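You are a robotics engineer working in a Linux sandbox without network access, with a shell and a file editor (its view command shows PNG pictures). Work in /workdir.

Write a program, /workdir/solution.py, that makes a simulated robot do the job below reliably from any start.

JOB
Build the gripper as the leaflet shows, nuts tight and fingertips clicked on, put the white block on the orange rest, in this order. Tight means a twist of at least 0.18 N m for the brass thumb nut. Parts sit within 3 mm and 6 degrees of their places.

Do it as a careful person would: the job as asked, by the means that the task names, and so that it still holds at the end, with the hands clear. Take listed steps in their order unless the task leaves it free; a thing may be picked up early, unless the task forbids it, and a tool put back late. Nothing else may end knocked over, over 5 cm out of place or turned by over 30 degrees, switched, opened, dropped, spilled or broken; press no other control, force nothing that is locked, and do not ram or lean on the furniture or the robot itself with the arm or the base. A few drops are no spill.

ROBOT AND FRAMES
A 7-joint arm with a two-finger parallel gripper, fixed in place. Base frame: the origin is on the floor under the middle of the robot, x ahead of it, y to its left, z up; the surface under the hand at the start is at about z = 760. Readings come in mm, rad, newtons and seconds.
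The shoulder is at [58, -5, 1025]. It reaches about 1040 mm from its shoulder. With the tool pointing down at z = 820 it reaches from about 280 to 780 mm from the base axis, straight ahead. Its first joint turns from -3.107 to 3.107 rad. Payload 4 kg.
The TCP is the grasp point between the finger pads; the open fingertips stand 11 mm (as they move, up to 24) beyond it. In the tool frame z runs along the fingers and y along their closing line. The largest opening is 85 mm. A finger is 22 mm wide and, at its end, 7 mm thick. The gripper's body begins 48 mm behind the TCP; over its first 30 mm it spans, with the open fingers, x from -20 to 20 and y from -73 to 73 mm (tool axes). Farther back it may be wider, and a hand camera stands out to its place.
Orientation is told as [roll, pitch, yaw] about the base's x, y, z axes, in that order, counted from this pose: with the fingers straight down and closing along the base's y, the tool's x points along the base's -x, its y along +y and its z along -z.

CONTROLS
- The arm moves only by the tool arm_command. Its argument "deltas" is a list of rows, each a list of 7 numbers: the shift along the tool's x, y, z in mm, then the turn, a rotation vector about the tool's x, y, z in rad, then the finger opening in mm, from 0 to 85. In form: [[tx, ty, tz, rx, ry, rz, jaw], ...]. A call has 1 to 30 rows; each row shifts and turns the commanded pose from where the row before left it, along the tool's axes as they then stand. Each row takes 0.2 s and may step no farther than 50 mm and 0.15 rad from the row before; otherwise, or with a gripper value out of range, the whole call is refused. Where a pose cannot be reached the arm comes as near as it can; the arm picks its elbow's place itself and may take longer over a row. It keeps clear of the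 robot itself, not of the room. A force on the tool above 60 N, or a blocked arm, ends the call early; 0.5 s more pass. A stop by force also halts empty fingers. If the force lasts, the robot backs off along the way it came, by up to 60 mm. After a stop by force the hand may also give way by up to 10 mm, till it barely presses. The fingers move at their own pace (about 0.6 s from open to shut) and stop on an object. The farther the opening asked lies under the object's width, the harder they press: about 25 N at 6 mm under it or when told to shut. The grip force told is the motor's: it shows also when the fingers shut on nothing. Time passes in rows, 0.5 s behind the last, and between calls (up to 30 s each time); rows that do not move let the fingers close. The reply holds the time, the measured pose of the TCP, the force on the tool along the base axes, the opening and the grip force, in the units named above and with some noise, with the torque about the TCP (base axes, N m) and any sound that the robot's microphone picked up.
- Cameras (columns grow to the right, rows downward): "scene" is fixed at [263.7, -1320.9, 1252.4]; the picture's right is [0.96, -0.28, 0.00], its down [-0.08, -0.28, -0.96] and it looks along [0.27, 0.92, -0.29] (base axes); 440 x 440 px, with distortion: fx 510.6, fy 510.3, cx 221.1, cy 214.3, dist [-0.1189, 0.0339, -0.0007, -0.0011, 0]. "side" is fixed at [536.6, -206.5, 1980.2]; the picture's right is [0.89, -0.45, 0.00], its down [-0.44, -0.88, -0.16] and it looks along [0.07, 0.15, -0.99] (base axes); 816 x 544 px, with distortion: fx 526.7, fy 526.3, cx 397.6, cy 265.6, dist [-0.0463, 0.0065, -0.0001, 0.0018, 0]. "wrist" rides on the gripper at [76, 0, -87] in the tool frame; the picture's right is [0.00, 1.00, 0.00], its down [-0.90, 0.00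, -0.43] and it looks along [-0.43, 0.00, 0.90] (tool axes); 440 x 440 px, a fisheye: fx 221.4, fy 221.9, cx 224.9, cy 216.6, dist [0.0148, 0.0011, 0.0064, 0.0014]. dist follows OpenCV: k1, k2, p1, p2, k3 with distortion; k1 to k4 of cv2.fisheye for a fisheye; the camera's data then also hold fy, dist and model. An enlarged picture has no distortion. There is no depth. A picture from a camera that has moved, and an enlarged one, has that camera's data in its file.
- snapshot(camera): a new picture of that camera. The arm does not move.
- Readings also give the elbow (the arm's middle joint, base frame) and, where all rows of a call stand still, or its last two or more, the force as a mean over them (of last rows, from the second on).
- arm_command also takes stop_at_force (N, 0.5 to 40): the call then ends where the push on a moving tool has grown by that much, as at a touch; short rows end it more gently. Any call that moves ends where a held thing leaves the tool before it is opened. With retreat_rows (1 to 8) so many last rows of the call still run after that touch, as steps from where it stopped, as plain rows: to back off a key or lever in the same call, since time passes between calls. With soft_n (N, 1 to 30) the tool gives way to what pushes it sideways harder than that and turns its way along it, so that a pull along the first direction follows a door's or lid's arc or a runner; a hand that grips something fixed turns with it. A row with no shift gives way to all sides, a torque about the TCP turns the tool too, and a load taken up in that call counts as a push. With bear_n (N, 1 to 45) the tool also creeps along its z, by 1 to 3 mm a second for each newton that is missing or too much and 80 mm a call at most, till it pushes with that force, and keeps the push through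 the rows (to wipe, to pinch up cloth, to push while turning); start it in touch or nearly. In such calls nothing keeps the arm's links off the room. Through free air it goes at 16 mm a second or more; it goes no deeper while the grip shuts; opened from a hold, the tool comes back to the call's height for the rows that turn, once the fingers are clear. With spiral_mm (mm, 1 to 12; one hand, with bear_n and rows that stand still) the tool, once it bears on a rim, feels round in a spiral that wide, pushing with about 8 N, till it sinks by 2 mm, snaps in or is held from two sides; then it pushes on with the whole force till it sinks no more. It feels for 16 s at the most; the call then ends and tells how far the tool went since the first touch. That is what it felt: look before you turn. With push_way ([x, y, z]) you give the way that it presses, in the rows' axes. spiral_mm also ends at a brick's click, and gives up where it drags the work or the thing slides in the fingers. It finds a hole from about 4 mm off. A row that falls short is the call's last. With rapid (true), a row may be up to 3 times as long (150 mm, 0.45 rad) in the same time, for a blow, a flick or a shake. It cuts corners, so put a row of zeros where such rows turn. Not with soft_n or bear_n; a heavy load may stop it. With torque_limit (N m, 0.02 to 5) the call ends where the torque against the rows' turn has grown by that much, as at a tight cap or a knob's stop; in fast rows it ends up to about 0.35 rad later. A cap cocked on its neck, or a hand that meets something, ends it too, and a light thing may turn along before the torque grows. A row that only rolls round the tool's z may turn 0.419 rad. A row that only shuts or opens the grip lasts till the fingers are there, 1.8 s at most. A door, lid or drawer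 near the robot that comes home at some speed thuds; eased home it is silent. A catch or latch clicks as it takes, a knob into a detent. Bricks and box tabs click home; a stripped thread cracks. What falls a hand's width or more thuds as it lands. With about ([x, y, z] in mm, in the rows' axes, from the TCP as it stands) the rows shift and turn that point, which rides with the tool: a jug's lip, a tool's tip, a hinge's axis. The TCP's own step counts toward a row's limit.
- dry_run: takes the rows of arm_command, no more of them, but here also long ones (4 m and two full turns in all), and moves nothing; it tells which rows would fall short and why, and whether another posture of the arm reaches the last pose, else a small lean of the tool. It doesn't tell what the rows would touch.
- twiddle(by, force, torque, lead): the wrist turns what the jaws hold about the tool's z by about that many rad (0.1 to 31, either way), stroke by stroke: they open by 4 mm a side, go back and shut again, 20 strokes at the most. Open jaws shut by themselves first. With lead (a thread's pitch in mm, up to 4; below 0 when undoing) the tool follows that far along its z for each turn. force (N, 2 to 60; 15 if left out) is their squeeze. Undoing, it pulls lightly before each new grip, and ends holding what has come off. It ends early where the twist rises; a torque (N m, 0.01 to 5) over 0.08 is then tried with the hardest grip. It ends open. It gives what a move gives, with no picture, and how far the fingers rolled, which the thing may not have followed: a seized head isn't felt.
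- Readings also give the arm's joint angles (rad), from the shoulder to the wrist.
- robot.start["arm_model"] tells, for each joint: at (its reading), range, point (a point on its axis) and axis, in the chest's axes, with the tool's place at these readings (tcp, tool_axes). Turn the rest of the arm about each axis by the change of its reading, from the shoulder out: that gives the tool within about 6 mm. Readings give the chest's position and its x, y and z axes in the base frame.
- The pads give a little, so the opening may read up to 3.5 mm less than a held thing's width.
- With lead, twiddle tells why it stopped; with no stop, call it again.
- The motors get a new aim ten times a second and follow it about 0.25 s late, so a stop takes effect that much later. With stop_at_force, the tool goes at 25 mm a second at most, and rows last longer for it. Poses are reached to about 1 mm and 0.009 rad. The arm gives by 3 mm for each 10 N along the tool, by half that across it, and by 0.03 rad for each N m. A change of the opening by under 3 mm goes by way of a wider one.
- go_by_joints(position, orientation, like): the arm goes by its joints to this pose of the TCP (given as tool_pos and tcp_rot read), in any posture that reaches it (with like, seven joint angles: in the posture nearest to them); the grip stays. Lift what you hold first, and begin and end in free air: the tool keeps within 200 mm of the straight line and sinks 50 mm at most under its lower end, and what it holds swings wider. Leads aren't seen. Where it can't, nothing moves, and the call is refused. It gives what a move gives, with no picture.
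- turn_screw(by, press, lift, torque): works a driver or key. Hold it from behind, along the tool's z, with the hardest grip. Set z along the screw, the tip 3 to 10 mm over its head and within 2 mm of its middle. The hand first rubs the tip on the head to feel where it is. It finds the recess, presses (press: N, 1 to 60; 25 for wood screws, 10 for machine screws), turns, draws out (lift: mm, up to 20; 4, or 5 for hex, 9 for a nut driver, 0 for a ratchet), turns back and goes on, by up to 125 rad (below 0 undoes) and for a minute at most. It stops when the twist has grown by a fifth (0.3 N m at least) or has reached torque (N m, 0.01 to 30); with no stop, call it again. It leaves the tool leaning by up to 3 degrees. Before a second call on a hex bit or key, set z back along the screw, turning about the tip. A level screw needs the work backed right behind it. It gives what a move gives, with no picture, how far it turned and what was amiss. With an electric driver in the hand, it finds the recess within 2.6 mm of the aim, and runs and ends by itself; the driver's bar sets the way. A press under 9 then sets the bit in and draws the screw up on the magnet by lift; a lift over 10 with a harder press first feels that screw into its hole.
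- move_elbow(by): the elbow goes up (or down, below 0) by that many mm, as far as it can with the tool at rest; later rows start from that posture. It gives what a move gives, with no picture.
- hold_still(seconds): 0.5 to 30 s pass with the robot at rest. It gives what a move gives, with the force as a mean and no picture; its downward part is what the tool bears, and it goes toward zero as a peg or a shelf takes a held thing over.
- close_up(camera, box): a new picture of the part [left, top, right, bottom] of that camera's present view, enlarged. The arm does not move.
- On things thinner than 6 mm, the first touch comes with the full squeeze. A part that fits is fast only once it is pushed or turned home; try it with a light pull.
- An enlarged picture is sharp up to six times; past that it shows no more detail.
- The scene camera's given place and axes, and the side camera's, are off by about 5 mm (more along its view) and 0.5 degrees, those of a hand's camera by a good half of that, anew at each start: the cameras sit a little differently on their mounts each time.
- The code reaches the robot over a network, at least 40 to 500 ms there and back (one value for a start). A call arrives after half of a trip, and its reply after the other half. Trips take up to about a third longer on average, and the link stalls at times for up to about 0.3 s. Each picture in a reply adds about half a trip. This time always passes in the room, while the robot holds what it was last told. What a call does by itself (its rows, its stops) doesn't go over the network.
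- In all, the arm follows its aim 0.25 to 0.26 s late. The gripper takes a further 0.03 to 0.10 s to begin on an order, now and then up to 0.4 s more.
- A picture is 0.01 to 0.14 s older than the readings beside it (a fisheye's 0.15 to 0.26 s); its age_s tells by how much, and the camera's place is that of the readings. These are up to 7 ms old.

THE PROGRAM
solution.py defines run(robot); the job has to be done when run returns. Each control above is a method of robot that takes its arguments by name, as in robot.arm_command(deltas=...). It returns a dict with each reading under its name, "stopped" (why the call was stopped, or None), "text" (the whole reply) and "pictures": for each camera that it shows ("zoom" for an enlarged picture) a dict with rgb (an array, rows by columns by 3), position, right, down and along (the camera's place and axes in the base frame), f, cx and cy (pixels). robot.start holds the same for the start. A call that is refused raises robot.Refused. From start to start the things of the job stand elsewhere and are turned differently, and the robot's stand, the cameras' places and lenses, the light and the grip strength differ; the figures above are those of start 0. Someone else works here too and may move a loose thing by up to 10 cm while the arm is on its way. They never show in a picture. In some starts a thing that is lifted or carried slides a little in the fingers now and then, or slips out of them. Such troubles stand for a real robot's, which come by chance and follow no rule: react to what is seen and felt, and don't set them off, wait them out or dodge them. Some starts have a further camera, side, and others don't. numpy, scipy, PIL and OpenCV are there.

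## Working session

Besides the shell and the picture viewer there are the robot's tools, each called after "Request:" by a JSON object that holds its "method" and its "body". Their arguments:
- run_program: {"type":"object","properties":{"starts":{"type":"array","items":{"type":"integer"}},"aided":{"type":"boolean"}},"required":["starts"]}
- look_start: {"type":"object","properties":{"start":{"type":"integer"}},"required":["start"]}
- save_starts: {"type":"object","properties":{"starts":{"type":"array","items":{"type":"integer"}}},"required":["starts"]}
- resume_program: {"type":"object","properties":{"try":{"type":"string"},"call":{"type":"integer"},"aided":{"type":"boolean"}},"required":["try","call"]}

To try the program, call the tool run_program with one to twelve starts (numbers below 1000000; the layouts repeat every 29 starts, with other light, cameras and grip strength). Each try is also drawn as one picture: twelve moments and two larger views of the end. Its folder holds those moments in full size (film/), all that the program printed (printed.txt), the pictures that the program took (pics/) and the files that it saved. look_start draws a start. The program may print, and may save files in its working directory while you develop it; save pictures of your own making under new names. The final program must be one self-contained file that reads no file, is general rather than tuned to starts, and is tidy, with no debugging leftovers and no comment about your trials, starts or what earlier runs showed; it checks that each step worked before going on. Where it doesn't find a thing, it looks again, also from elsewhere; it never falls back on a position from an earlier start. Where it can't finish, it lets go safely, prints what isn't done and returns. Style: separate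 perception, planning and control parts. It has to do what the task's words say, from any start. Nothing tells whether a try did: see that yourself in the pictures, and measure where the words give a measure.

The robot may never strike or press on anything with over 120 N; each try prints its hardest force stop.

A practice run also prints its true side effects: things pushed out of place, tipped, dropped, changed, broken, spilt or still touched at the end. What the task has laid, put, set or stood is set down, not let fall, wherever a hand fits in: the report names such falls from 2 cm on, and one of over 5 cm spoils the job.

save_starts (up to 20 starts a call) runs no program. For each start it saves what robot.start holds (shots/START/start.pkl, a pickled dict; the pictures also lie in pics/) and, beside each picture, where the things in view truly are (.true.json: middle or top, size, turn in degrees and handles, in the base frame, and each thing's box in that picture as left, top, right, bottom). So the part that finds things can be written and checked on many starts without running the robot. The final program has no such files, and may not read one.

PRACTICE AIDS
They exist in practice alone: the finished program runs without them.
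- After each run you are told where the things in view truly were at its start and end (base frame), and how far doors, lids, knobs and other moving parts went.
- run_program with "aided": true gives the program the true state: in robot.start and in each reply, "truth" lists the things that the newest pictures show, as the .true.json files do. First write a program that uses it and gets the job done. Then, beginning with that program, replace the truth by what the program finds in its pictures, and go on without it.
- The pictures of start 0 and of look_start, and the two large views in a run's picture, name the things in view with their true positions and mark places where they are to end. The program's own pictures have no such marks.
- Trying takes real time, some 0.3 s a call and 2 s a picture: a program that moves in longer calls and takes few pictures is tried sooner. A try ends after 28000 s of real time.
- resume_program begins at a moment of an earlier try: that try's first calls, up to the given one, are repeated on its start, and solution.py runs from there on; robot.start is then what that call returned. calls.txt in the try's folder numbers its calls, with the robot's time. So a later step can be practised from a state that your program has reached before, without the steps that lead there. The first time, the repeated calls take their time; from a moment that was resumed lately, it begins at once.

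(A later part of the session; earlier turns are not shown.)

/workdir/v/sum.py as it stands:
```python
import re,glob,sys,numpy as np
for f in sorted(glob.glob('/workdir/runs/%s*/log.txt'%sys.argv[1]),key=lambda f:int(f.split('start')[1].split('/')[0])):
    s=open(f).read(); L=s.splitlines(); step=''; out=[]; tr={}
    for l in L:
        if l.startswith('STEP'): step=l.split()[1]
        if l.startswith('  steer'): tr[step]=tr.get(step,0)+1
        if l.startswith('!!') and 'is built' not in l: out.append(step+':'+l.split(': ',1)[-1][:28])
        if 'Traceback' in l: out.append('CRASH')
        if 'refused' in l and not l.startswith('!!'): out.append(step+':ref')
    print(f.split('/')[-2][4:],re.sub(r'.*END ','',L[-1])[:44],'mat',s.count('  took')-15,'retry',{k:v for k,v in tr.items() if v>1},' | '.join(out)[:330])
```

Request:
{"method": "resume_program", "body": {"try": "027_start26", "call": 380, "aided": true}}

```text
start 26: the program ran to its end; ended at 772 s after 28 calls; force stops 0; side effects: none; picture: runs/028_start26/film.png
truly, at the start (base frame, mm): gripper jig middle [429.0, 134.0, 802.0], turned -88.0 degrees; gripper servo middle [628.0, 549.0, 770.0], turned 118.0 degrees; gear arm middle [546.0, 445.0, 780.0], turned -30.0 degrees; finger link middle [449.0, 451.0, 780.0], turned -149.0 degrees; gripper finger middle [547.0, -111.0, 778.0], turned -90.0 degrees; nylon spacer middle [352.0, -167.0, 770.0], turned 177.0 degrees; gear arm middle [577.0, 114.0, 770.0], turned -68.0 degrees; finger link middle [468.0, 527.0, 780.0], turned 56.0 degrees; gripper finger middle [473.0, -111.0, 778.0], turned -90.0 degrees; nylon spacer middle [562.0, -218.0, 780.0], turned -144.0 degrees; gear cover middle [431.0, -271.0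, 774.0], turned 89.0 degrees; fingertip middle [400.0, -113.0, 778.0], turned 120.0 degrees; brass thumb nut middle [569.0, 220.0, 767.0], turned -86.0 degrees; fingertip middle [567.0, -4.0, 769.0], turned 62.0 degrees; brass thumb nut middle [540.0, 601.0, 770.0], turned 167.0 degrees; white block middle [776.0, 267.0, 883.0]
truly, at the end (base frame, mm): gripper jig middle [429.0, 134.0, 802.0], turned -88.0 degrees; gripper servo middle [467.0, 305.0, 775.0], turned -34.0 degrees; gear arm middle [458.0, 192.0, 817.0], turned -50.0 degrees; finger link middle [455.0, 154.0, 823.0], turned -49.0 degrees; gripper finger middle [547.0, -111.0, 778.0], turned -90.0 degrees; nylon spacer middle [352.0, -167.0, 770.0], turned 177.0 degrees; gear arm middle [398.0, 189.0, 823.0], turned -128.0 degrees; finger link middle [402.0, 152.0, 823.0], turned -128.0 degrees; gripper finger middle [473.0, -111.0, 778.0], turned -90.0 degrees; nylon spacer middle [562.0, -218.0, 780.0], turned -144.0 degrees; gear cover middle [431.0, -271.0, 774.0], turned 89.0 degrees; fingertip middle [400.0, -113.0, 778.0], turned 120.0 degrees; brass thumb nut middle [569.0, 220.0, 767.0], turned -86.0 degrees; fingertip middle [567.0, -4.0, 769.0], turned 62.0 degrees; brass thumb nut middle [540.0, 601.0, 770.0], turned 167.0 degrees; white block middle [776.0, 267.0, 883.0]
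Stopped: dev stop.
Not done: the left finger is not fitted; the right finger is not fitted; the spacer is not
```

```bash
cd /workdir; cut -c1-200 runs/028_start26/log.txt | head -40; grep -n "^STEP\|!!" runs/027_start26/log.txt | head -12
```

```text
resume ['027_start26', '4', '5']
STEP 4 link call 369 clock 719 real 0 cpu 1
  to_seat 1.3(g0.8 s0.0 e0.5) w13 o24/20 lean 0/0 2s
  confirm v1 d[-2.2 -1.5 -0. ] r[ 0. -0. -2.] err[ 0.4  0.2  0.7] tilt0
  took w13.0 g29
  hand v2 g0.75 d [-0.3  0.2  0.1] r [-0.1 -0.1  0.3] err[ 0.2 -0.4  0.4] tilt0 aim d[-0.  -0.8 -1. ] r[-0.1 -0.2  0.2]
  steer [ 0.6  0.3  0.2]
   #385 arm_com {'stop_at_force': 5} z839.6 F [-1.5  1.4  0. ] Tz 0.00 w13.0 g29 stopped in row 14: FORCE 
  slide [-0.   0.2 -0.2] F [-3.2  1.1 -0.3]
  hand v3 g0.75 d [-0.1  0.   0.2] r [-0.1 -0.1 -0. ] err[ 1.1  0.6 -0.5] tilt0 aim d[-0.4  0.2 -0.3] r[-0.4 -0.3 -0. ]
  inspect v4 g0.72 d[-0.   0.5  0. ] r[-0.  -0.   0.4] err[ 1.   0.3 -0.3] tilt0
STEP 5 left finger call 396 clock 770 real 63 cpu 4
!! Stopped: dev stop.
!! Not done: the left finger is not fitted; the right finger is not fitted; the spacer is not fitted; the spacer is not fitted; the cover is not fitted; the thumb nut is not fitted; the thumb nut is n
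END call 397 clock 772 real 65 cpu 4
5:STEP 0 servo call 57 clock 101 real 255 cpu 39
29:!! Setback in fitting the servo: the arm was stopped on its way.
65:STEP 1 seven call 279 clock 535 real 862 cpu 86
75:STEP 2 six call 302 clock 573 real 915 cpu 89
86:STEP 3 link call 338 clock 636 real 1006 cpu 95
96:STEP 4 link call 369 clock 688 real 1107 cpu 101
101:!! Setback in fitting the link: the arm was stopped on its way.
130:!! Setback in fitting the link: there is no place to look from.
156:!! Setback in fitting the link: there is no place to look from.
178:!! Setback in fitting the link: there is no place to look from.
205:!! Setback in fitting the link: there is no place to look from.
233:!! Setback in fitting the link: there is no place to look from.
```

View /workdir/runs/028_start26/film.png

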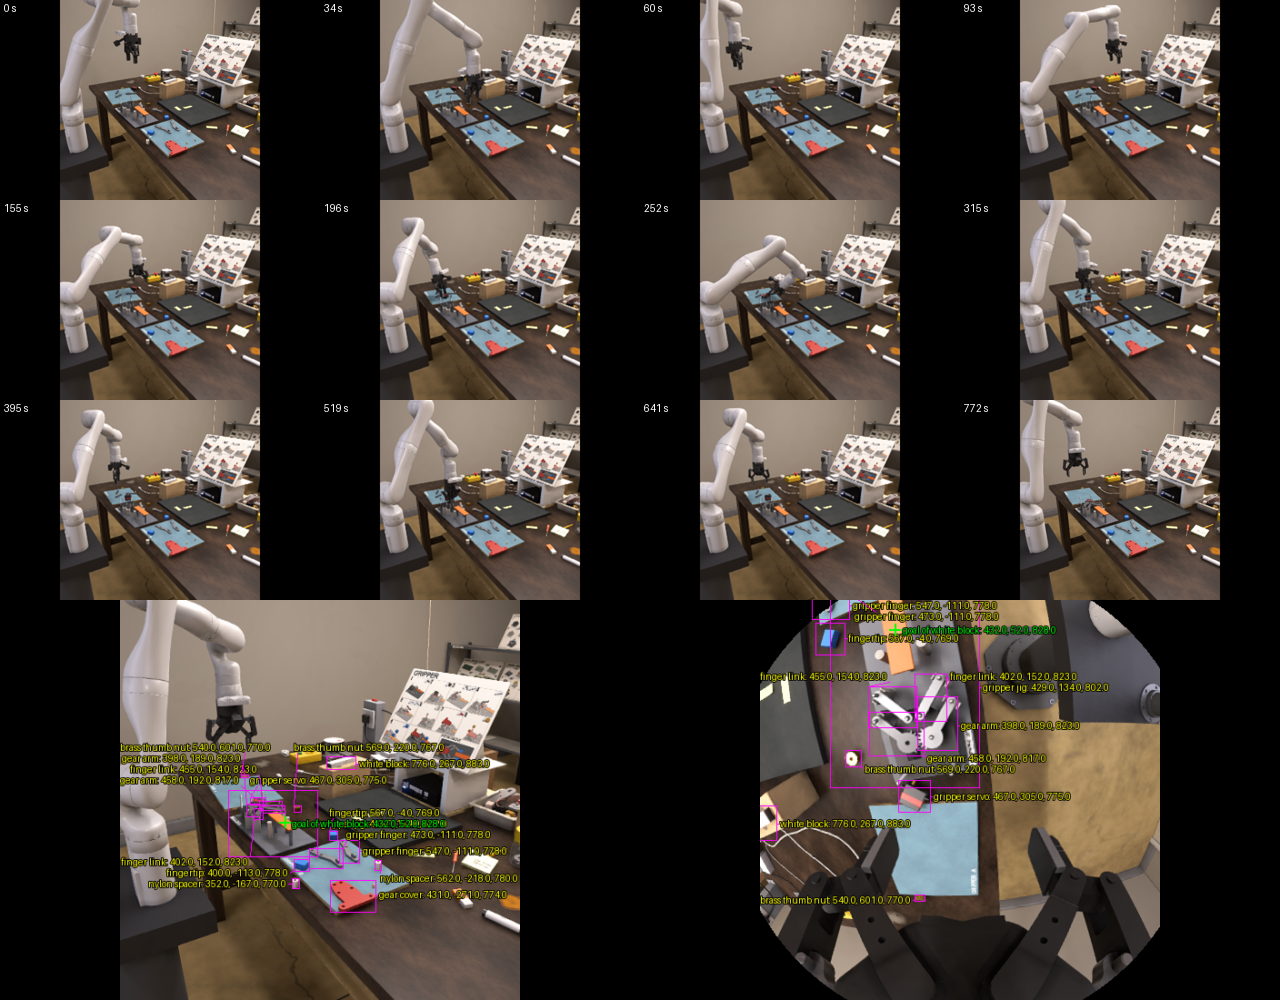

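```bash
cd /workdir; mv v/DROP_ v/DROP; ./mk v/log.py; rm -rf v/src_029; cp -r src v/src_029
```

```text
2686 solution.py
```

Request:
{"method": "run_program", "body": {"starts": [28,26,6,0,17,7,9,27,1,2,3,5], "aided": true}}

```text
start 28: the program ran to its end; ended at 1850 s after 878 calls; force stops 0; side effects: none; picture: runs/029_start28/film.png
truly, at the start (base frame, mm): gripper jig middle [503.0, 93.0, 802.0], turned -88.0 degrees; gripper servo middle [539.0, 583.0, 783.0], turned 132.0 degrees; gear arm middle [584.0, 379.0, 781.0], turned -156.0 degrees; finger link middle [390.0, 507.0, 780.0], turned 24.0 degrees; gripper finger middle [536.0, -179.0, 778.0], turned -86.0 degrees; nylon spacer middle [470.0, -420.0, 770.0], turned 41.0 degrees; gear arm middle [373.0, 157.0, 770.0], turned -92.0 degrees; finger link middle [403.0, 572.0, 770.0], turned -50.0 degrees; gripper finger middle [364.0, -337.0, 773.0], turned -94.0 degrees; nylon spacer middle [574.0, -76.0, 770.0], turned -87.0 degrees; gear cover middle [497.0, -317.0, 774.0], turned -150.0 degrees; fingertip middle [401.0, -127.0, 778.0], turned -162.0 degrees; brass thumb nut middle [480.0, 374.0, 777.0], turned 27.0 degrees; fingertip middle [381.0, -23.0, 769.0], turned 152.0 degrees; brass thumb nut middle [599.0, 500.0, 767.0], turned -139.0 degrees; white block middle [737.0, 236.0, 883.0]
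truly, at the end (base frame, mm): gripper jig middle [503.0, 93.0, 802.0], turned -88.0 degrees; gripper servo middle [518.0, 177.0, 797.0], turned -87.0 degrees; gear arm middle [530.0, 150.0, 822.0], turned -48.0 degrees; finger link middle [475.0, 112.0, 823.0], turned -128.0 degrees; gripper finger middle [545.0, 77.0, 829.0], turned -88.0 degrees; nylon spacer middle [535.0, 215.0, 810.0], turned -107.0 degrees; gear arm middle [471.0, 147.0, 823.0], turned -128.0 degrees; finger link middle [529.0, 114.0, 823.0], turned -48.0 degrees; gripper finger middle [462.0, 73.0, 829.0], turned -87.0 degrees; nylon spacer middle [461.0, 213.0, 810.0], turned 147.0 degrees; gear cover middle [499.0, 175.0, 824.0], turned -88.0 degrees; fingertip middle [476.0, 35.0, 837.0], turned 93.0 degrees; brass thumb nut middle [535.0, 215.0, 842.0], turned 65.0 degrees; fingertip middle [535.0, 38.0, 837.0], turned -88.0 degrees; brass thumb nut middle [461.0, 212.0, 842.0], turned 134.0 degrees; white block middle [507.0, 13.0, 836.0]
The gripper is built and the block is on its rest.

start 26: the program ran to its end; ended at 1421 s after 773 calls; force stops 0; side effects: none; picture: runs/029_start26/film.png
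truly, at the start (base frame, mm): gripper jig middle [429.0, 134.0, 802.0], turned -88.0 degrees; gripper servo middle [628.0, 549.0, 770.0], turned 118.0 degrees; gear arm middle [546.0, 445.0, 780.0], turned -30.0 degrees; finger link middle [449.0, 451.0, 780.0], turned -149.0 degrees; gripper finger middle [547.0, -111.0, 778.0], turned -90.0 degrees; nylon spacer middle [352.0, -167.0, 770.0], turned 177.0 degrees; gear arm middle [577.0, 114.0, 770.0], turned -68.0 degrees; finger link middle [468.0, 527.0, 780.0], turned 56.0 degrees; gripper finger middle [473.0, -111.0, 778.0], turned -90.0 degrees; nylon spacer middle [562.0, -218.0, 780.0], turned -144.0 degrees; gear cover middle [431.0, -271.0, 774.0], turned 89.0 degrees; fingertip middle [400.0, -113.0, 778.0], turned 120.0 degrees; brass thumb nut middle [569.0, 220.0, 767.0], turned -86.0 degrees; fingertip middle [567.0, -4.0, 769.0], turned 62.0 degrees; brass thumb nut middle [540.0, 601.0, 770.0], turned 167.0 degrees; white block middle [776.0, 267.0, 883.0]
truly, at the end (base frame, mm): gripper jig middle [429.0, 134.0, 802.0], turned -88.0 degrees; gripper servo middle [445.0, 217.0, 797.0], turned -88.0 degrees; gear arm middle [458.0, 190.0, 822.0], turned -49.0 degrees; finger link middle [402.0, 153.0, 823.0], turned -129.0 degrees; gripper finger middle [471.0, 116.0, 829.0], turned -88.0 degrees; nylon spacer middle [463.0, 256.0, 810.0], turned 68.0 degrees; gear arm middle [397.0, 188.0, 823.0], turned -129.0 degrees; finger link middle [456.0, 154.0, 823.0], turned -48.0 degrees; gripper finger middle [388.0, 114.0, 829.0], turned -87.0 degrees; nylon spacer middle [389.0, 254.0, 810.0], turned 119.0 degrees; gear cover middle [428.0, 216.0, 824.0], turned -89.0 degrees; fingertip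 middle [402.0, 76.0, 837.0], turned -88.0 degrees; brass thumb nut middle [463.0, 256.0, 842.0], turned 120.0 degrees; fingertip middle [460.0, 77.0, 837.0], turned 92.0 degrees; brass thumb nut middle [389.0, 254.0, 842.0], turned 70.0 degrees; white block middle [433.0, 51.0, 836.0]
The gripper is built and the block is on its rest.

start 6: the program ran to its end; ended at 1465 s after 476 calls; force stops 0; side effects: none; picture: runs/029_start6/film.png
truly, at the start (base frame, mm): gripper jig middle [515.0, 140.0, 802.0], turned -90.0 degrees; gripper servo middle [635.0, 533.0, 770.0], turned 98.0 degrees; gear arm middle [600.0, 390.0, 777.0], turned 135.0 degrees; finger link middle [369.0, 553.0, 779.0], turned -25.0 degrees; gripper finger middle [362.0, -56.0, 774.0], turned 110.0 degrees; nylon spacer middle [572.0, -353.0, 770.0], turned 65.0 degrees; gear arm middle [487.0, 513.0, 780.0], turned 95.0 degrees; finger link middle [404.0, 288.0, 770.0], turned -113.0 degrees; gripper finger middle [489.0, -326.0, 768.0], turned 168.0 degrees; nylon spacer middle [456.0, -156.0, 780.0], turned -162.0 degrees; gear cover middle [428.0, -232.0, 774.0], turned 90.0 degrees; fingertip middle [507.0, -230.0, 778.0], turned 83.0 degrees; brass thumb nut middle [490.0, 385.0, 777.0], turned 44.0 degrees; fingertip middle [389.0, 40.0, 769.0], turned -120.0 degrees; brass thumb nut middle [592.0, 604.0, 767.0], turned 63.0 degrees; white block middle [752.0, 274.0, 883.0]
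truly, at the end (base frame, mm): gripper jig middle [515.0, 140.0, 802.0], turned -90.0 degrees; gripper servo middle [605.0, 132.0, 776.0], turned 166.0 degrees; gear arm middle [600.0, 390.0, 777.0], turned 135.0 degrees; finger link middle [369.0, 553.0, 779.0], turned -25.0 degrees; gripper finger middle [362.0, -56.0, 774.0], turned 110.0 degrees; nylon spacer middle [572.0, -353.0, 770.0], turned 65.0 degrees; gear arm middle [487.0, 513.0, 780.0], turned 95.0 degrees; finger link middle [404.0, 288.0, 770.0], turned -113.0 degrees; gripper finger middle [489.0, -326.0, 768.0], turned 168.0 degrees; nylon spacer middle [456.0, -156.0, 780.0], turned -162.0 degrees; gear cover middle [428.0, -232.0, 774.0], turned 90.0 degrees; fingertip middle [507.0, -230.0, 778.0], turned 83.0 degrees; brass thumb nut middle [490.0, 385.0, 777.0], turned 44.0 degrees; fingertip middle [389.0, 40.0, 769.0], turned -120.0 degrees; brass thumb nut middle [592.0, 604.0, 767.0], turned 63.0 degrees; white block middle [752.0, 274.0, 883.0]
Stopped: fitting the servo did not work out.
Not done: the servo is not fitted; the gear arm with seven teeth is not fitted; the gear a

start 0: the program ran to its end; ended at 2309 s after 1063 calls; force stops 0; side effects: none; picture: runs/029_start0/film.png
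truly, at the start (base frame, mm): gripper jig middle [498.0, 33.0, 802.0], turned -89.0 degrees; gripper servo middle [429.0, 505.0, 789.0], turned 96.0 degrees; gear arm middle [628.0, 506.0, 777.0], turned -131.0 degrees; finger link middle [503.0, 425.0, 780.0], turned 46.0 degrees; gripper finger middle [597.0, -211.0, 778.0], turned -90.0 degrees; nylon spacer middle [662.0, -366.0, 768.0], turned -95.0 degrees; gear arm middle [565.0, 304.0, 780.0], turned -1.0 degrees; finger link middle [519.0, 514.0, 770.0], turned -170.0 degrees; gripper finger middle [392.0, -240.0, 768.0], turned -102.0 degrees; nylon spacer middle [493.0, -329.0, 780.0], turned 179.0 degrees; gear cover middle [586.0, -502.0, 764.0], turned 168.0 degrees; fingertip middle [458.0, -428.0, 769.0], turned -36.0 degrees; brass thumb nut middle [432.0, 378.0, 777.0], turned 23.0 degrees; fingertip middle [571.0, -339.0, 778.0], turned -175.0 degrees; brass thumb nut middle [643.0, 238.0, 772.0], turned -123.0 degrees; white block middle [797.0, 169.0, 883.0]
truly, at the end (base frame, mm): gripper jig middle [498.0, 33.0, 802.0], turned -89.0 degrees; gripper servo middle [515.0, 116.0, 797.0], turned -89.0 degrees; gear arm middle [527.0, 89.0, 822.0], turned -49.0 degrees; finger link middle [471.0, 52.0, 823.0], turned -130.0 degrees; gripper finger middle [539.0, 15.0, 829.0], turned -89.0 degrees; nylon spacer middle [459.0, 152.0, 810.0], turned 44.0 degrees; gear arm middle [467.0, 88.0, 823.0], turned -130.0 degrees; finger link middle [524.0, 53.0, 823.0], turned -49.0 degrees; gripper finger middle [457.0, 14.0, 829.0], turned -89.0 degrees; nylon spacer middle [533.0, 154.0, 810.0], turned 35.0 degrees; gear cover middle [497.0, 114.0, 824.0], turned -89.0 degrees; fingertip middle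 [528.0, -24.0, 837.0], turned -89.0 degrees; brass thumb nut middle [533.0, 154.0, 842.0], turned -61.0 degrees; fingertip middle [470.0, -25.0, 837.0], turned -89.0 degrees; brass thumb nut middle [459.0, 153.0, 842.0], turned -96.0 degrees; white block middle [500.0, -50.0, 836.0]
The gripper is built and the block is on its rest.

start 17: the program ran to its end; ended at 2836 s after 1572 calls; force stops 0; side effects: none; picture: runs/029_start17/film.png
truly, at the start (base frame, mm): gripper jig middle [522.0, 45.0, 802.0], turned -92.0 degrees; gripper servo middle [470.0, 285.0, 793.0], turned 54.0 degrees; gear arm middle [374.0, 307.0, 781.0], turned -21.0 degrees; finger link middle [439.0, 469.0, 780.0], turned 113.0 degrees; gripper finger middle [341.0, -290.0, 768.0], turned 103.0 degrees; nylon spacer middle [604.0, -428.0, 770.0], turned -83.0 degrees; gear arm middle [599.0, 459.0, 770.0], turned 102.0 degrees; finger link middle [508.0, 529.0, 770.0], turned -39.0 degrees; gripper finger middle [362.0, 18.0, 768.0], turned -118.0 degrees; nylon spacer middle [503.0, -115.0, 768.0], turned 5.0 degrees; gear cover middle [414.0, -425.0, 772.0], turned 1.0 degrees; fingertip middle [506.0, -435.0, 771.0], turned 167.0 degrees; brass thumb nut middle [409.0, 183.0, 767.0], turned 99.0 degrees; fingertip middle [492.0, -187.0, 778.0], turned 96.0 degrees; brass thumb nut middle [404.0, 113.0, 767.0], turned 157.0 degrees; white block middle [723.0, 168.0, 883.0]
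truly, at the end (base frame, mm): gripper jig middle [522.0, 45.0, 802.0], turned -92.0 degrees; gripper servo middle [543.0, 128.0, 797.0], turned -92.0 degrees; gear arm middle [554.0, 100.0, 822.0], turned -52.0 degrees; finger link middle [439.0, 469.0, 780.0], turned 113.0 degrees; gripper finger middle [341.0, -290.0, 768.0], turned 103.0 degrees; nylon spacer middle [604.0, -428.0, 770.0], turned -83.0 degrees; gear arm middle [519.0, 295.0, 780.0], turned 120.0 degrees; finger link middle [508.0, 529.0, 770.0], turned -39.0 degrees; gripper finger middle [362.0, 18.0, 768.0], turned -118.0 degrees; nylon spacer middle [503.0, -115.0, 768.0], turned 5.0 degrees; gear cover middle [414.0, -425.0, 772.0], turned 1.0 degrees; fingertip middle [506.0, -435.0, 771.0], turned 167.0 degrees; brass thumb nut middle [409.0, 183.0, 767.0], turned 99.0 degrees; fingertip middle [492.0, -187.0, 778.0], turned 96.0 degrees; brass thumb nut middle [404.0, 113.0, 767.0], turned 157.0 degrees; white block middle [723.0, 168.0, 883.0]
Stopped: fitting the gear arm with six teeth did not work out.
Not done: the gear arm with six teeth is not fitted; the link is not fitted; the link is n

start 7: the program ran to its end; ended at 1413 s after 657 calls; force stops 0; side effects: none; picture: runs/029_start7/film.png
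truly, at the start (base frame, mm): gripper jig middle [416.0, 140.0, 802.0], turned -90.0 degrees; gripper servo middle [379.0, 524.0, 793.0], turned -14.0 degrees; gear arm middle [508.0, 602.0, 776.0], turned 15.0 degrees; finger link middle [253.0, 349.0, 770.0], turned 67.0 degrees; gripper finger middle [454.0, -104.0, 778.0], turned -94.0 degrees; nylon spacer middle [305.0, -140.0, 780.0], turned 12.0 degrees; gear arm middle [361.0, 409.0, 780.0], turned -93.0 degrees; finger link middle [289.0, 541.0, 780.0], turned 111.0 degrees; gripper finger middle [500.0, -243.0, 776.0], turned -165.0 degrees; nylon spacer middle [403.0, -141.0, 780.0], turned 110.0 degrees; gear cover middle [343.0, -399.0, 764.0], turned -22.0 degrees; fingertip middle [310.0, 122.0, 769.0], turned -166.0 degrees; brass thumb nut middle [493.0, 360.0, 772.0], turned -5.0 degrees; fingertip middle [313.0, -192.0, 778.0], turned 35.0 degrees; brass thumb nut middle [495.0, 542.0, 770.0], turned -79.0 degrees; white block middle [672.0, 285.0, 883.0]
truly, at the end (base frame, mm): gripper jig middle [416.0, 140.0, 802.0], turned -90.0 degrees; gripper servo middle [434.0, 223.0, 797.0], turned -90.0 degrees; gear arm middle [446.0, 195.0, 822.0], turned -51.0 degrees; finger link middle [443.0, 159.0, 823.0], turned -51.0 degrees; gripper finger middle [457.0, 122.0, 829.0], turned -89.0 degrees; nylon spacer middle [379.0, 261.0, 810.0], turned -106.0 degrees; gear arm middle [386.0, 195.0, 823.0], turned -129.0 degrees; finger link middle [390.0, 159.0, 823.0], turned -129.0 degrees; gripper finger middle [376.0, 122.0, 829.0], turned -89.0 degrees; nylon spacer middle [453.0, 262.0, 810.0], turned -147.0 degrees; gear cover middle [416.0, 222.0, 824.0], turned -90.0 degrees; fingertip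 middle [388.0, 83.0, 838.0], turned 90.0 degrees; brass thumb nut middle [379.0, 261.0, 842.0], turned -47.0 degrees; fingertip middle [446.0, 83.0, 837.0], turned -90.0 degrees; brass thumb nut middle [453.0, 261.0, 842.0], turned -150.0 degrees; white block middle [417.0, 58.0, 836.0]
The gripper is built and the block is on its rest.

start 9: the program ran to its end; ended at 1673 s after 865 calls; force stops 0; side effects: none; picture: runs/029_start9/film.png
truly, at the start (base frame, mm): gripper jig middle [477.0, 322.0, 802.0], turned -45.0 degrees; gripper servo middle [257.0, 600.0, 793.0], turned -64.0 degrees; gear arm middle [299.0, 387.0, 778.0], turned -135.0 degrees; finger link middle [143.0, 691.0, 770.0], turned -48.0 degrees; gripper finger middle [787.0, 140.0, 776.0], turned -136.0 degrees; nylon spacer middle [789.0, -39.0, 768.0], turned -137.0 degrees; gear arm middle [249.0, 474.0, 780.0], turned -48.0 degrees; finger link middle [76.0, 589.0, 770.0], turned 74.0 degrees; gripper finger middle [670.0, 152.0, 778.0], turned 132.0 degrees; nylon spacer middle [666.0, 247.0, 770.0], turned -128.0 degrees; gear cover middle [679.0, -3.0, 774.0], turned 135.0 degrees; fingertip middle [859.0, 52.0, 773.0], turned 68.0 degrees; brass thumb nut middle [404.0, 509.0, 770.0], turned -124.0 degrees; fingertip middle [445.0, 204.0, 769.0], turned 169.0 degrees; brass thumb nut middle [347.0, 532.0, 777.0], turned -173.0 degrees; white block middle [537.0, 588.0, 883.0]
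truly, at the end (base frame, mm): gripper jig middle [477.0, 322.0, 802.0], turned -45.0 degrees; gripper servo middle [432.0, 394.0, 797.0], turned -45.0 degrees; gear arm middle [459.0, 383.0, 822.0], turned -5.0 degrees; finger link middle [444.0, 317.0, 823.0], turned -86.0 degrees; gripper finger middle [519.0, 339.0, 829.0], turned -44.0 degrees; nylon spacer middle [417.0, 434.0, 810.0], turned 117.0 degrees; gear arm middle [417.0, 340.0, 823.0], turned -86.0 degrees; finger link middle [482.0, 355.0, 823.0], turned -4.0 degrees; gripper finger middle [460.0, 280.0, 829.0], turned -44.0 degrees; nylon spacer middle [365.0, 382.0, 810.0], turned 111.0 degrees; gear cover middle [419.0, 381.0, 824.0], turned -45.0 degrees; fingertip middle [497.0, 262.0, 837.0], turned 135.0 degrees; brass thumb nut middle [418.0, 434.0, 842.0], turned -125.0 degrees; fingertip middle [538.0, 303.0, 837.0], turned -45.0 degrees; brass thumb nut middle [366.0, 381.0, 842.0], turned -3.0 degrees; white block middle [535.0, 264.0, 836.0]
The gripper is built and the block is on its rest.

start 27: the program ran to its end; ended at 1187 s after 628 calls; force stops 0; side effects: none; picture: runs/029_start27/film.png
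truly, at the start (base frame, mm): gripper jig middle [474.0, 195.0, 802.0], turned -91.0 degrees; gripper servo middle [482.0, 605.0, 793.0], turned -172.0 degrees; gear arm middle [518.0, 463.0, 780.0], turned -136.0 degrees; finger link middle [302.0, 420.0, 770.0], turned 68.0 degrees; gripper finger middle [505.0, -40.0, 778.0], turned 115.0 degrees; nylon spacer middle [520.0, -310.0, 770.0], turned -114.0 degrees; gear arm middle [540.0, 553.0, 780.0], turned -4.0 degrees; finger link middle [384.0, 549.0, 780.0], turned 179.0 degrees; gripper finger middle [433.0, -45.0, 778.0], turned -88.0 degrees; nylon spacer middle [302.0, -178.0, 770.0], turned 96.0 degrees; gear cover middle [392.0, -168.0, 774.0], turned 92.0 degrees; fingertip middle [378.0, -281.0, 769.0], turned 105.0 degrees; brass thumb nut middle [508.0, 377.0, 777.0], turned 166.0 degrees; fingertip middle [324.0, 186.0, 769.0], turned -179.0 degrees; brass thumb nut middle [294.0, 317.0, 767.0], turned 40.0 degrees; white block middle [741.0, 344.0, 883.0]
truly, at the end (base frame, mm): gripper jig middle [474.0, 195.0, 802.0], turned -91.0 degrees; gripper servo middle [495.0, 278.0, 797.0], turned -91.0 degrees; gear arm middle [506.0, 250.0, 822.0], turned -52.0 degrees; finger link middle [502.0, 214.0, 823.0], turned -51.0 degrees; gripper finger middle [515.0, 176.0, 829.0], turned -91.0 degrees; nylon spacer middle [440.0, 317.0, 810.0], turned 84.0 degrees; gear arm middle [445.0, 251.0, 823.0], turned -131.0 degrees; finger link middle [448.0, 215.0, 823.0], turned -132.0 degrees; gripper finger middle [432.0, 177.0, 829.0], turned -91.0 degrees; nylon spacer middle [513.0, 315.0, 810.0], turned 159.0 degrees; gear cover middle [476.0, 278.0, 824.0], turned -91.0 degrees; fingertip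 middle [502.0, 138.0, 837.0], turned 89.0 degrees; brass thumb nut middle [440.0, 317.0, 842.0], turned -159.0 degrees; fingertip middle [444.0, 138.0, 837.0], turned -92.0 degrees; brass thumb nut middle [514.0, 315.0, 842.0], turned -52.0 degrees; white block middle [474.0, 112.0, 836.0]
The gripper is built and the block is on its rest.

start 1: the program ran to its end; ended at 1391 s after 699 calls; force stops 0; side effects: none; picture: runs/029_start1/film.png
truly, at the start (base frame, mm): gripper jig middle [465.0, 40.0, 802.0], turned -90.0 degrees; gripper servo middle [380.0, 522.0, 783.0], turned 126.0 degrees; gear arm middle [498.0, 242.0, 780.0], turned 74.0 degrees; finger link middle [316.0, 506.0, 770.0], turned 53.0 degrees; gripper finger middle [506.0, -227.0, 778.0], turned -88.0 degrees; nylon spacer middle [406.0, -242.0, 780.0], turned 20.0 degrees; gear arm middle [353.0, 318.0, 780.0], turned 36.0 degrees; finger link middle [397.0, 415.0, 780.0], turned 138.0 degrees; gripper finger middle [363.0, -327.0, 778.0], turned -8.0 degrees; nylon spacer middle [303.0, -406.0, 770.0], turned 75.0 degrees; gear cover middle [435.0, -434.0, 773.0], turned 86.0 degrees; fingertip middle [529.0, -404.0, 778.0], turned 82.0 degrees; brass thumb nut middle [348.0, 26.0, 767.0], turned 10.0 degrees; fingertip middle [455.0, -202.0, 778.0], turned 87.0 degrees; brass thumb nut middle [459.0, 511.0, 767.0], turned 179.0 degrees; white block middle [695.0, 179.0, 883.0]
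truly, at the end (base frame, mm): gripper jig middle [465.0, 40.0, 802.0], turned -90.0 degrees; gripper servo middle [483.0, 122.0, 797.0], turned -90.0 degrees; gear arm middle [495.0, 95.0, 822.0], turned -51.0 degrees; finger link middle [491.0, 59.0, 823.0], turned -51.0 degrees; gripper finger middle [505.0, 20.0, 829.0], turned -90.0 degrees; nylon spacer middle [501.0, 161.0, 810.0], turned -99.0 degrees; gear arm middle [434.0, 95.0, 823.0], turned -131.0 degrees; finger link middle [438.0, 60.0, 823.0], turned -131.0 degrees; gripper finger middle [423.0, 22.0, 829.0], turned -89.0 degrees; nylon spacer middle [427.0, 161.0, 810.0], turned -136.0 degrees; gear cover middle [464.0, 123.0, 824.0], turned -90.0 degrees; fingertip middle [435.0, -16.0, 837.0], turned 91.0 degrees; brass thumb nut middle [502.0, 161.0, 842.0], turned 92.0 degrees; fingertip middle [493.0, -18.0, 837.0], turned -90.0 degrees; brass thumb nut middle [428.0, 161.0, 842.0], turned 77.0 degrees; white block middle [464.0, -42.0, 836.0]
The gripper is built and the block is on its rest.

start 2: the program ran to its end; ended at 2179 s after 1087 calls; force stops 0; side effects: none; picture: runs/029_start2/film.png
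truly, at the start (base frame, mm): gripper jig middle [394.0, 45.0, 802.0], turned -106.0 degrees; gripper servo middle [500.0, 363.0, 793.0], turned 174.0 degrees; gear arm middle [449.0, 526.0, 770.0], turned 21.0 degrees; finger link middle [547.0, 495.0, 770.0], turned 117.0 degrees; gripper finger middle [497.0, -211.0, 778.0], turned -90.0 degrees; nylon spacer middle [397.0, -463.0, 770.0], turned -53.0 degrees; gear arm middle [537.0, 286.0, 780.0], turned -40.0 degrees; finger link middle [436.0, 306.0, 780.0], turned 51.0 degrees; gripper finger middle [423.0, -211.0, 778.0], turned -90.0 degrees; nylon spacer middle [445.0, -432.0, 770.0], turned 67.0 degrees; gear cover middle [378.0, -332.0, 774.0], turned 90.0 degrees; fingertip middle [525.0, -398.0, 778.0], turned 137.0 degrees; brass thumb nut middle [545.0, 407.0, 771.0], turned 111.0 degrees; fingertip middle [540.0, -97.0, 769.0], turned 86.0 degrees; brass thumb nut middle [315.0, 269.0, 771.0], turned 48.0 degrees; white block middle [708.0, 186.0, 883.0]
truly, at the end (base frame, mm): gripper jig middle [394.0, 45.0, 802.0], turned -106.0 degrees; gripper servo middle [435.0, 120.0, 797.0], turned -106.0 degrees; gear arm middle [438.0, 90.0, 822.0], turned -67.0 degrees; finger link middle [374.0, 71.0, 823.0], turned -146.0 degrees; gripper finger middle [428.0, 16.0, 829.0], turned -105.0 degrees; nylon spacer middle [463.0, 152.0, 810.0], turned -32.0 degrees; gear arm middle [381.0, 106.0, 823.0], turned -146.0 degrees; finger link middle [425.0, 56.0, 823.0], turned -67.0 degrees; gripper finger middle [350.0, 38.0, 829.0], turned -105.0 degrees; nylon spacer middle [392.0, 172.0, 810.0], turned -154.0 degrees; gear cover middle [417.0, 123.0, 824.0], turned -106.0 degrees; fingertip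 middle [351.0, -2.0, 837.0], turned 75.0 degrees; brass thumb nut middle [463.0, 151.0, 842.0], turned -73.0 degrees; fingertip middle [406.0, -18.0, 837.0], turned -106.0 degrees; brass thumb nut middle [392.0, 171.0, 842.0], turned -60.0 degrees; white block middle [373.0, -34.0, 836.0]
The gripper is built and the block is on its rest.

start 3: the program ran to its end; ended at 1724 s after 783 calls; force stops 0; side effects: none; picture: runs/029_start3/film.png
truly, at the start (base frame, mm): gripper jig middle [425.0, 147.0, 802.0], turned -88.0 degrees; gripper servo middle [343.0, 630.0, 783.0], turned 65.0 degrees; gear arm middle [451.0, 397.0, 780.0], turned -51.0 degrees; finger link middle [486.0, 611.0, 770.0], turned 158.0 degrees; gripper finger middle [473.0, -202.0, 778.0], turned 101.0 degrees; nylon spacer middle [500.0, -318.0, 770.0], turned -30.0 degrees; gear arm middle [294.0, 332.0, 780.0], turned 91.0 degrees; finger link middle [402.0, 327.0, 780.0], turned -167.0 degrees; gripper finger middle [364.0, -55.0, 778.0], turned -177.0 degrees; nylon spacer middle [355.0, -343.0, 770.0], turned 20.0 degrees; gear cover middle [318.0, -205.0, 774.0], turned -66.0 degrees; fingertip middle [396.0, -341.0, 769.0], turned 143.0 degrees; brass thumb nut middle [290.0, 603.0, 769.0], turned -31.0 degrees; fingertip middle [306.0, 139.0, 769.0], turned 119.0 degrees; brass thumb nut middle [291.0, 515.0, 777.0], turned 72.0 degrees; white block middle [653.0, 282.0, 883.0]
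truly, at the end (base frame, mm): gripper jig middle [425.0, 147.0, 802.0], turned -88.0 degrees; gripper servo middle [440.0, 230.0, 797.0], turned -88.0 degrees; gear arm middle [452.0, 203.0, 822.0], turned -49.0 degrees; finger link middle [397.0, 165.0, 823.0], turned -127.0 degrees; gripper finger middle [466.0, 129.0, 829.0], turned -87.0 degrees; nylon spacer middle [384.0, 266.0, 810.0], turned 153.0 degrees; gear arm middle [393.0, 201.0, 823.0], turned -127.0 degrees; finger link middle [451.0, 167.0, 823.0], turned -49.0 degrees; gripper finger middle [385.0, 127.0, 829.0], turned -88.0 degrees; nylon spacer middle [458.0, 269.0, 810.0], turned -122.0 degrees; gear cover middle [422.0, 228.0, 824.0], turned -88.0 degrees; fingertip middle [399.0, 88.0, 837.0], turned -88.0 degrees; brass thumb nut middle [457.0, 269.0, 842.0], turned -113.0 degrees; fingertip middle [456.0, 90.0, 837.0], turned 92.0 degrees; brass thumb nut middle [383.0, 266.0, 842.0], turned -162.0 degrees; white block middle [428.0, 64.0, 836.0]
The gripper is built and the block is on its rest.

start 5: the program ran to its end; ended at 1312 s after 683 calls; force stops 0; side effects: none; picture: runs/029_start5/film.png
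truly, at the start (base frame, mm): gripper jig middle [333.0, -268.0, 802.0], turned -134.0 degrees; gripper servo middle [608.0, 21.0, 793.0], turned 142.0 degrees; gear arm middle [535.0, -69.0, 780.0], turned -118.0 degrees; finger link middle [596.0, -117.0, 776.0], turned 98.0 degrees; gripper finger middle [109.0, -425.0, 778.0], turned -70.0 degrees; nylon spacer middle [33.0, -670.0, 770.0], turned 169.0 degrees; gear arm middle [709.0, 37.0, 770.0], turned 154.0 degrees; finger link middle [596.0, 143.0, 770.0], turned 10.0 degrees; gripper finger middle [-21.0, -404.0, 774.0], turned -136.0 degrees; nylon spacer middle [129.0, -566.0, 780.0], turned 153.0 degrees; gear cover middle [-90.0, -542.0, 770.0], turned 163.0 degrees; fingertip middle [266.0, -156.0, 769.0], turned 125.0 degrees; brass thumb nut middle [147.0, -211.0, 767.0], turned 69.0 degrees; fingertip middle [89.0, -279.0, 769.0], turned -87.0 degrees; brass thumb nut middle [544.0, -163.0, 773.0], turned -131.0 degrees; white block middle [573.0, -321.0, 883.0]
truly, at the end (base frame, mm): gripper jig middle [333.0, -267.0, 802.0], turned -134.0 degrees; gripper servo middle [403.0, -220.0, 797.0], turned -134.0 degrees; gear arm middle [393.0, -249.0, 822.0], turned -95.0 degrees; finger link middle [366.0, -272.0, 823.0], turned -95.0 degrees; gripper finger middle [349.0, -310.0, 829.0], turned -134.0 degrees; nylon spacer middle [444.0, -206.0, 810.0], turned 82.0 degrees; gear arm middle [351.0, -207.0, 823.0], turned -174.0 degrees; finger link middle [328.0, -234.0, 823.0], turned -174.0 degrees; gripper finger middle [291.0, -251.0, 829.0], turned -135.0 degrees; nylon spacer middle [390.0, -154.0, 810.0], turned 107.0 degrees; gear cover middle [390.0, -209.0, 824.0], turned -134.0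 degrees; fingertip middle [272.0, -287.0, 838.0], turned 46.0 degrees; brass thumb nut middle [444.0, -206.0, 842.0], turned -112.0 degrees; fingertip middle [313.0, -329.0, 837.0], turned -134.0 degrees; brass thumb nut middle [391.0, -155.0, 842.0], turned 180.0 degrees; white block middle [275.0, -326.0, 836.0]
The gripper is built and the block is on its rest.
```

```bash
cd /workdir; python v/sum.py 029; grep -c DROP runs/029*/log.txt | tr '\n' ' '; echo; grep -c "left the tool" runs/029*/log.txt | tr '\n' ' '
```

```text
start0 call 1063 clock 2309 real 3942 cpu 852 mat 8 retry {} 1:forced. | 5:it is no longer where it was | 6:forced. | 11:forced. | 11:it is no longer where it was
start1 call 699 clock 1391 real 2332 cpu 142 mat 5 retry {} 3:it is no longer where it was | 7:forced. | 10:forced. | 10:the arm did not get where it
start2 call 1087 clock 2179 real 3475 cpu 416 mat 2 retry {} :ref | :ref | 4:forced. | 4:ref | 4:ref | 4:it is no longer where it was | 4:it is no longer where it was | 4:it is no longer where it was | 4:ref | 4:ref | 4:ref | 4:ref | 4:the fingers did not get a go
start3 call 783 clock 1724 real 2810 cpu 206 mat 7 retry {} 0:the arm did not get where it | 4:forced. | 4:it is no longer where it was | 4:the arm did not get where it | 5:forced. | 6:forced.
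start5 call 683 clock 1312 real 2302 cpu 133 mat 3 retry {} 3:it has shifted too far in th | 7:it is no longer where it was | 11:forced.
start6 call 476 clock 1464 real 2201 cpu 417 mat -11 retry {} 0:the arm did not get where it | 0:the arm did not get where it | 0:the fingers did not get a go | 0:the fingers did not get a go | 0:the fingers did not get a go | 0:the fingers did not get a go | 0:the fingers did not get a go | 0:the fingers did not get a go | 0:the fingers did not get a go | 0:the fingers did not get a go | 
start7 call 657 clock 1413 real 2429 cpu 145 mat 3 retry {} 8:forced. | 9:forced.
start9 call 865 clock 1673 real 2794 cpu 220 mat 10 retry {'14': 2} 0:forced. | 2:forced. | 3:it is no longer where it was | 3:forced. | 4:forced. | 8:forced. | 14:it does not sit right.
start17 call 1572 clock 2836 real 3949 cpu 483 mat 44 retry {} 2:forced. | 2:it cannot be brought to lie  | 2:it cannot be brought to lie  | 2:it cannot be brought to lie  | 2:it cannot be brought to lie  | 2:it cannot be brought to lie  | 2:it cannot be brought to lie  | 2:it cannot be brought to lie  | 2:it cannot be brought to lie  | 2:it cannot be brought to lie  | 2:it cannot be brough
start26 call 773 clock 1421 real 2484 cpu 169 mat 7 retry {} 1:it is no longer where it was | 1:forced. | 10:forced. | 11:ref | 12:forced.
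start27 call 628 clock 1187 real 2137 cpu 126 mat 2 retry {} 9:forced. | 13:forced.
start28 call 878 clock 1850 real 2953 cpu 216 mat 4 retry {} 1:the arm did not get where it | 1:it is no longer where it was | 8:forced. | 9:the fingers did not get a go
runs/029_start0/log.txt:3 runs/029_start1/log.txt:2 runs/029_start17/log.txt:1 runs/029_start2/log.txt:1 runs/029_start26/log.txt:3 runs/029_start27/log.txt:2 runs/029_start28/log.txt:1 runs/029_start3/log.txt:3 runs/029_start5/log.txt:1 runs/029_start6/log.txt:0 runs/029_start7/log.txt:2 runs/029_start9/log.txt:5 
runs/029_start0/log.txt:0 runs/029_start1/log.txt:1 runs/029_start17/log.txt:0 runs/029_start2/log.txt:0 runs/029_start26/log.txt:0 runs/029_start27/log.txt:0 runs/029_start28/log.txt:1 runs/029_start3/log.txt:2 runs/029_start5/log.txt:0 runs/029_start6/log.txt:2 runs/029_start7/log.txt:0 runs/029_start9/log.txt:0 
```

```bash
cd /workdir; grep -v "^survey" runs/029_start6/log.txt | cut -c1-170 | head -70
```

```text
cal [ 515.   140.8  755.3] -90.04 [-0.5 -0.5 -0.3] [0.65, 0.61, 0.63, 0.68, 0.63]
   #23 arm_com {'stop_at_force': 3} z852.0 F [ 0.4  0.3  0.7] Tz 0.02 w0.0 g35 stopped in row 11: FORCE 
   #26 arm_com {'stop_at_force': 3} z852.0 F [-0.3 -0.1  0.5] Tz -0.01 w0.0 g34 stopped in row 10: FORCE 
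cal [ 515.   140.8  760.1] -90.04 [-0.5  1.4 -4.6] [0.65, 0.62, 0.64, 0.68, 0.63]
STEP 0 servo call 59 clock 119 real 232 cpu 33
  id v17 servo g0.43 [ 635.  534.  770.] t90 err[-0.3  0.6 -0.1] tilt90 2s
  id v19 link g0.22 [ 620.  532.  789.] t71 err[251.3 -21.3   9.6] tilt17 2s
  id v21 link g0.19 [ 680.  539.  767.] t90 err[310.8 -13.6 -12.4] tilt17 1s
  to_seat None
  to_mat 0.8(g0.3 s0.3 e0.2) w40 o51/47 lean 15/15 0s
  confirm v23 d[ 0.6 -0.   0.2] r[ 0.  -0.8  0. ] err[-0.2  1.2 -0.1] tilt90
  took w40.0 g43
  hand v24 g0.68 d [-0.6 -0.2  0. ] r [-0.   0.4 -0. ] err[ 0.4  0.8  0.7] tilt90 aim d[-0.8  0.7 -0.5] r[-0.3 -0.3 -0. ]
   #92 arm_com {'stop_at_force': 2.5} z803.2 F [ 0.8  0.3  0. ] Tz 0.03 w40.0 g42 stopped in row 10: FORCE 
  id v25 servo g0.58 [ 520. -112.  780.] t90 err[-0.2  0.7 -0.2] tilt90 2s
  to_seat None
  to_mat 2.4(g0.8 s0.9 e0.6) w54 o65/61 lean 45/45 0s
  confirm v27 d[-0.1 -0.1  1.5] r[ 0.  -0.2  0. ] err[ 0.8  1.8 -0.2] tilt90
  took w54.1 g43
  hand v28 g0.60 d [-0.6  0.2 -0.2] r [ 0.2  0.6 -0. ] err[-1.4  2.2  1.3] tilt0 aim d[-1.5 -0.3 -1. ] r[ 0.1  0.1  0. ]
   #116 arm_com {'stop_at_force': 2.5} z808.9 F [-0.6  0.1  0.2] Tz 0.02 w54.1 g42 stopped in row 8: FORCE; 
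  id v29 servo g0.57 [ 520. -113.  793.] t0 err[ 0.4  1.3 -0.1] tilt0 2s
  to_seat 0.4(g-0.0 s0.0 e0.4) w20 o31/27 lean 0/0 2s
  confirm v31 d[-0.5 -0.2  0. ] r[ 0.   0.   0.1] err[ 0.2  0.9 -0.1] tilt0
  took w20.2 g42
   #134 arm_com {} z889.9 F [ 0.7  0.6  0.4] Tz 0.00 w3.2 g0 stopped in row 9: the held thing left the tool; the commanded pose is now the measured one 
!! Setback in fitting the servo: the arm did not get where it was sent.
  inspect v33 g0.27 d[ 0.1  0.3 -7.1] r[-1.   0.3  0.1] err[  6.4 321.6  -3.2] tilt0
  onjig v35 servo g0.25 [ 578.  248.  777.] t165 err[ 51.3 346.3 -15.5] tilt0; servo g0.26 [ 485.   42.  789.] t132 err[-41.8 139.5  -3.5] tilt0
  id v38 servo g0.58 [527. -97. 793.] t0 err[ 0.1  0.8 -0.1] tilt0 1s
  to_seat 0.4(g-0.0 s0.0 e0.4) w20 o31/27 lean 0/0 1s
  confirm v40 d[ 0.6 -0.1  0. ] r[-0.   0.  -0.1] err[ 0.7  1.1 -0.1] tilt0
  took w19.7 g43
   #168 arm_com {} z889.7 F [-0.4  1.2  0. ] Tz -0.02 w2.9 g0 stopped in row 19: the held thing left the tool; the commanded pose is now the measured one 
!! Setback in fitting the servo: the arm did not get where it was sent.
  inspect v42 g0.27 d[-0.3  0.3 -7.1] r[-1.   0.3  0.1] err[-71.6  92.   13.8] tilt87
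  onjig v44 servo g0.30 [ 486.   35.  790.] t138 err[-119.5  -97.1   14.4] tilt87; servo g0.25 [ 579.  248.  777.] t165 err[-26.4 116.3   1.5] tilt87
  id v47 servo g0.49 [ 605.  133.  776.] t87 err[-0.1  1.  -0. ] tilt87 1s
  to_seat None
  to_mat 0.9(g0.4 s0.6 e0.0) w40 o47/47 lean 15/0 11s
  sidestep [ 0.  0.  0.]
  confirm v49 d[-0.3 -0.1 -0.2] r[-0.   0.2 -0. ] err[ 0.3  1.1 -0. ] tilt87
   #199 arm_com {'stop_at_force': 4} z805.2 F [-0.4  1.1  0.7] Tz -0.01 w46.5 g0 stopped in row 14: FORCE 
!! Setback in fitting the servo: the fingers did not get a good hold of it.
  inspect v51 g0.33 d[-0.2  0.7 -8.5] r[-0.6 -0.1 -0.1] err[-71.2  91.9  12.5] tilt87
  onjig v53 servo g0.31 [ 486.   35.  791.] t139 err[-119.5  -97.    14.7] tilt87
  id v56 servo g0.47 [ 604.  133.  776.] t87 err[-0.5  0.9 -0.2] tilt87 1s
  to_seat None
  to_mat 1.9(g0.4 s1.2 e0.3) w40 o44/47 lean 18/15 15s
  sidestep [ 0.  0.  0.]
  confirm v58 d[-0.6 -0.1  0.5] r[-0.1  0.3 -0. ] err[-0.   0.2 -0.2] tilt87
   #229 arm_com {'stop_at_force': 4} z806.3 F [-0.6  1.   0.9] Tz 0.04 w43.9 g0 stopped in row 13: FORCE 
!! Setback in fitting the servo: the fingers did not get a good hold of it.
  inspect v60 g0.29 d[-0.   0.4 -7. ] r[-0.8  0.3 -0. ] err[-71.5  91.7  13.9] tilt87
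  onjig v62 servo g0.28 [ 487.   44.  799.] t136 err[-117.7  -88.    22.6] tilt87
  id v65 servo g0.47 [ 604.  133.  775.] t87 err[-0.9  0.7 -1.5] tilt87 2s
  to_seat None
  to_mat 3.5(g0.6 s2.1 e0.7) w40 o44/47 lean 30/30 17s
  sidestep [ 0.  0.  0.]
  confirm v67 d[-0.6 -0.1  1.4] r[ 0.1 -0.4  0. ] err[-0.7 -0.8 -1.5] tilt87
   #260 arm_com {'stop_at_force': 4} z807.0 F [-0.4 -1.6  2.1] Tz 0.02 w44.8 g0 stopped in row 13: FORCE 
!! Setback in fitting the servo: the fingers did not get a good hold of it.
  inspect v69 g0.30 d[-0.1  0.4 -7. ] r[-0.5  0.3  0. ] err[-71.5  91.8  13.9] tilt87
  onjig v71 servo g0.28 [ 487.   45.  797.] t141 err[-117.7  -87.2   20.7] tilt87
  id v74 servo g0.45 [ 605.  133.  776.] t87 err[-0.3  1.2 -0. ] tilt87 2s
  to_seat None
  to_mat 1.9(g0.5 s1.2 e0.2) w40 o51/47 lean 23/15 15s
  sidestep None
  confirm v76 d[-0.4 -0.1 -0.4] r[ 0.  -0.1  0. ] err[ 0.3  1.4 -0. ] tilt87
   #291 arm_com {'stop_at_force': 4} z806.8 F [ 0.1 -0.3  0.5] Tz -0.02 w50.9 g0 stopped in row 11: FORCE 
```

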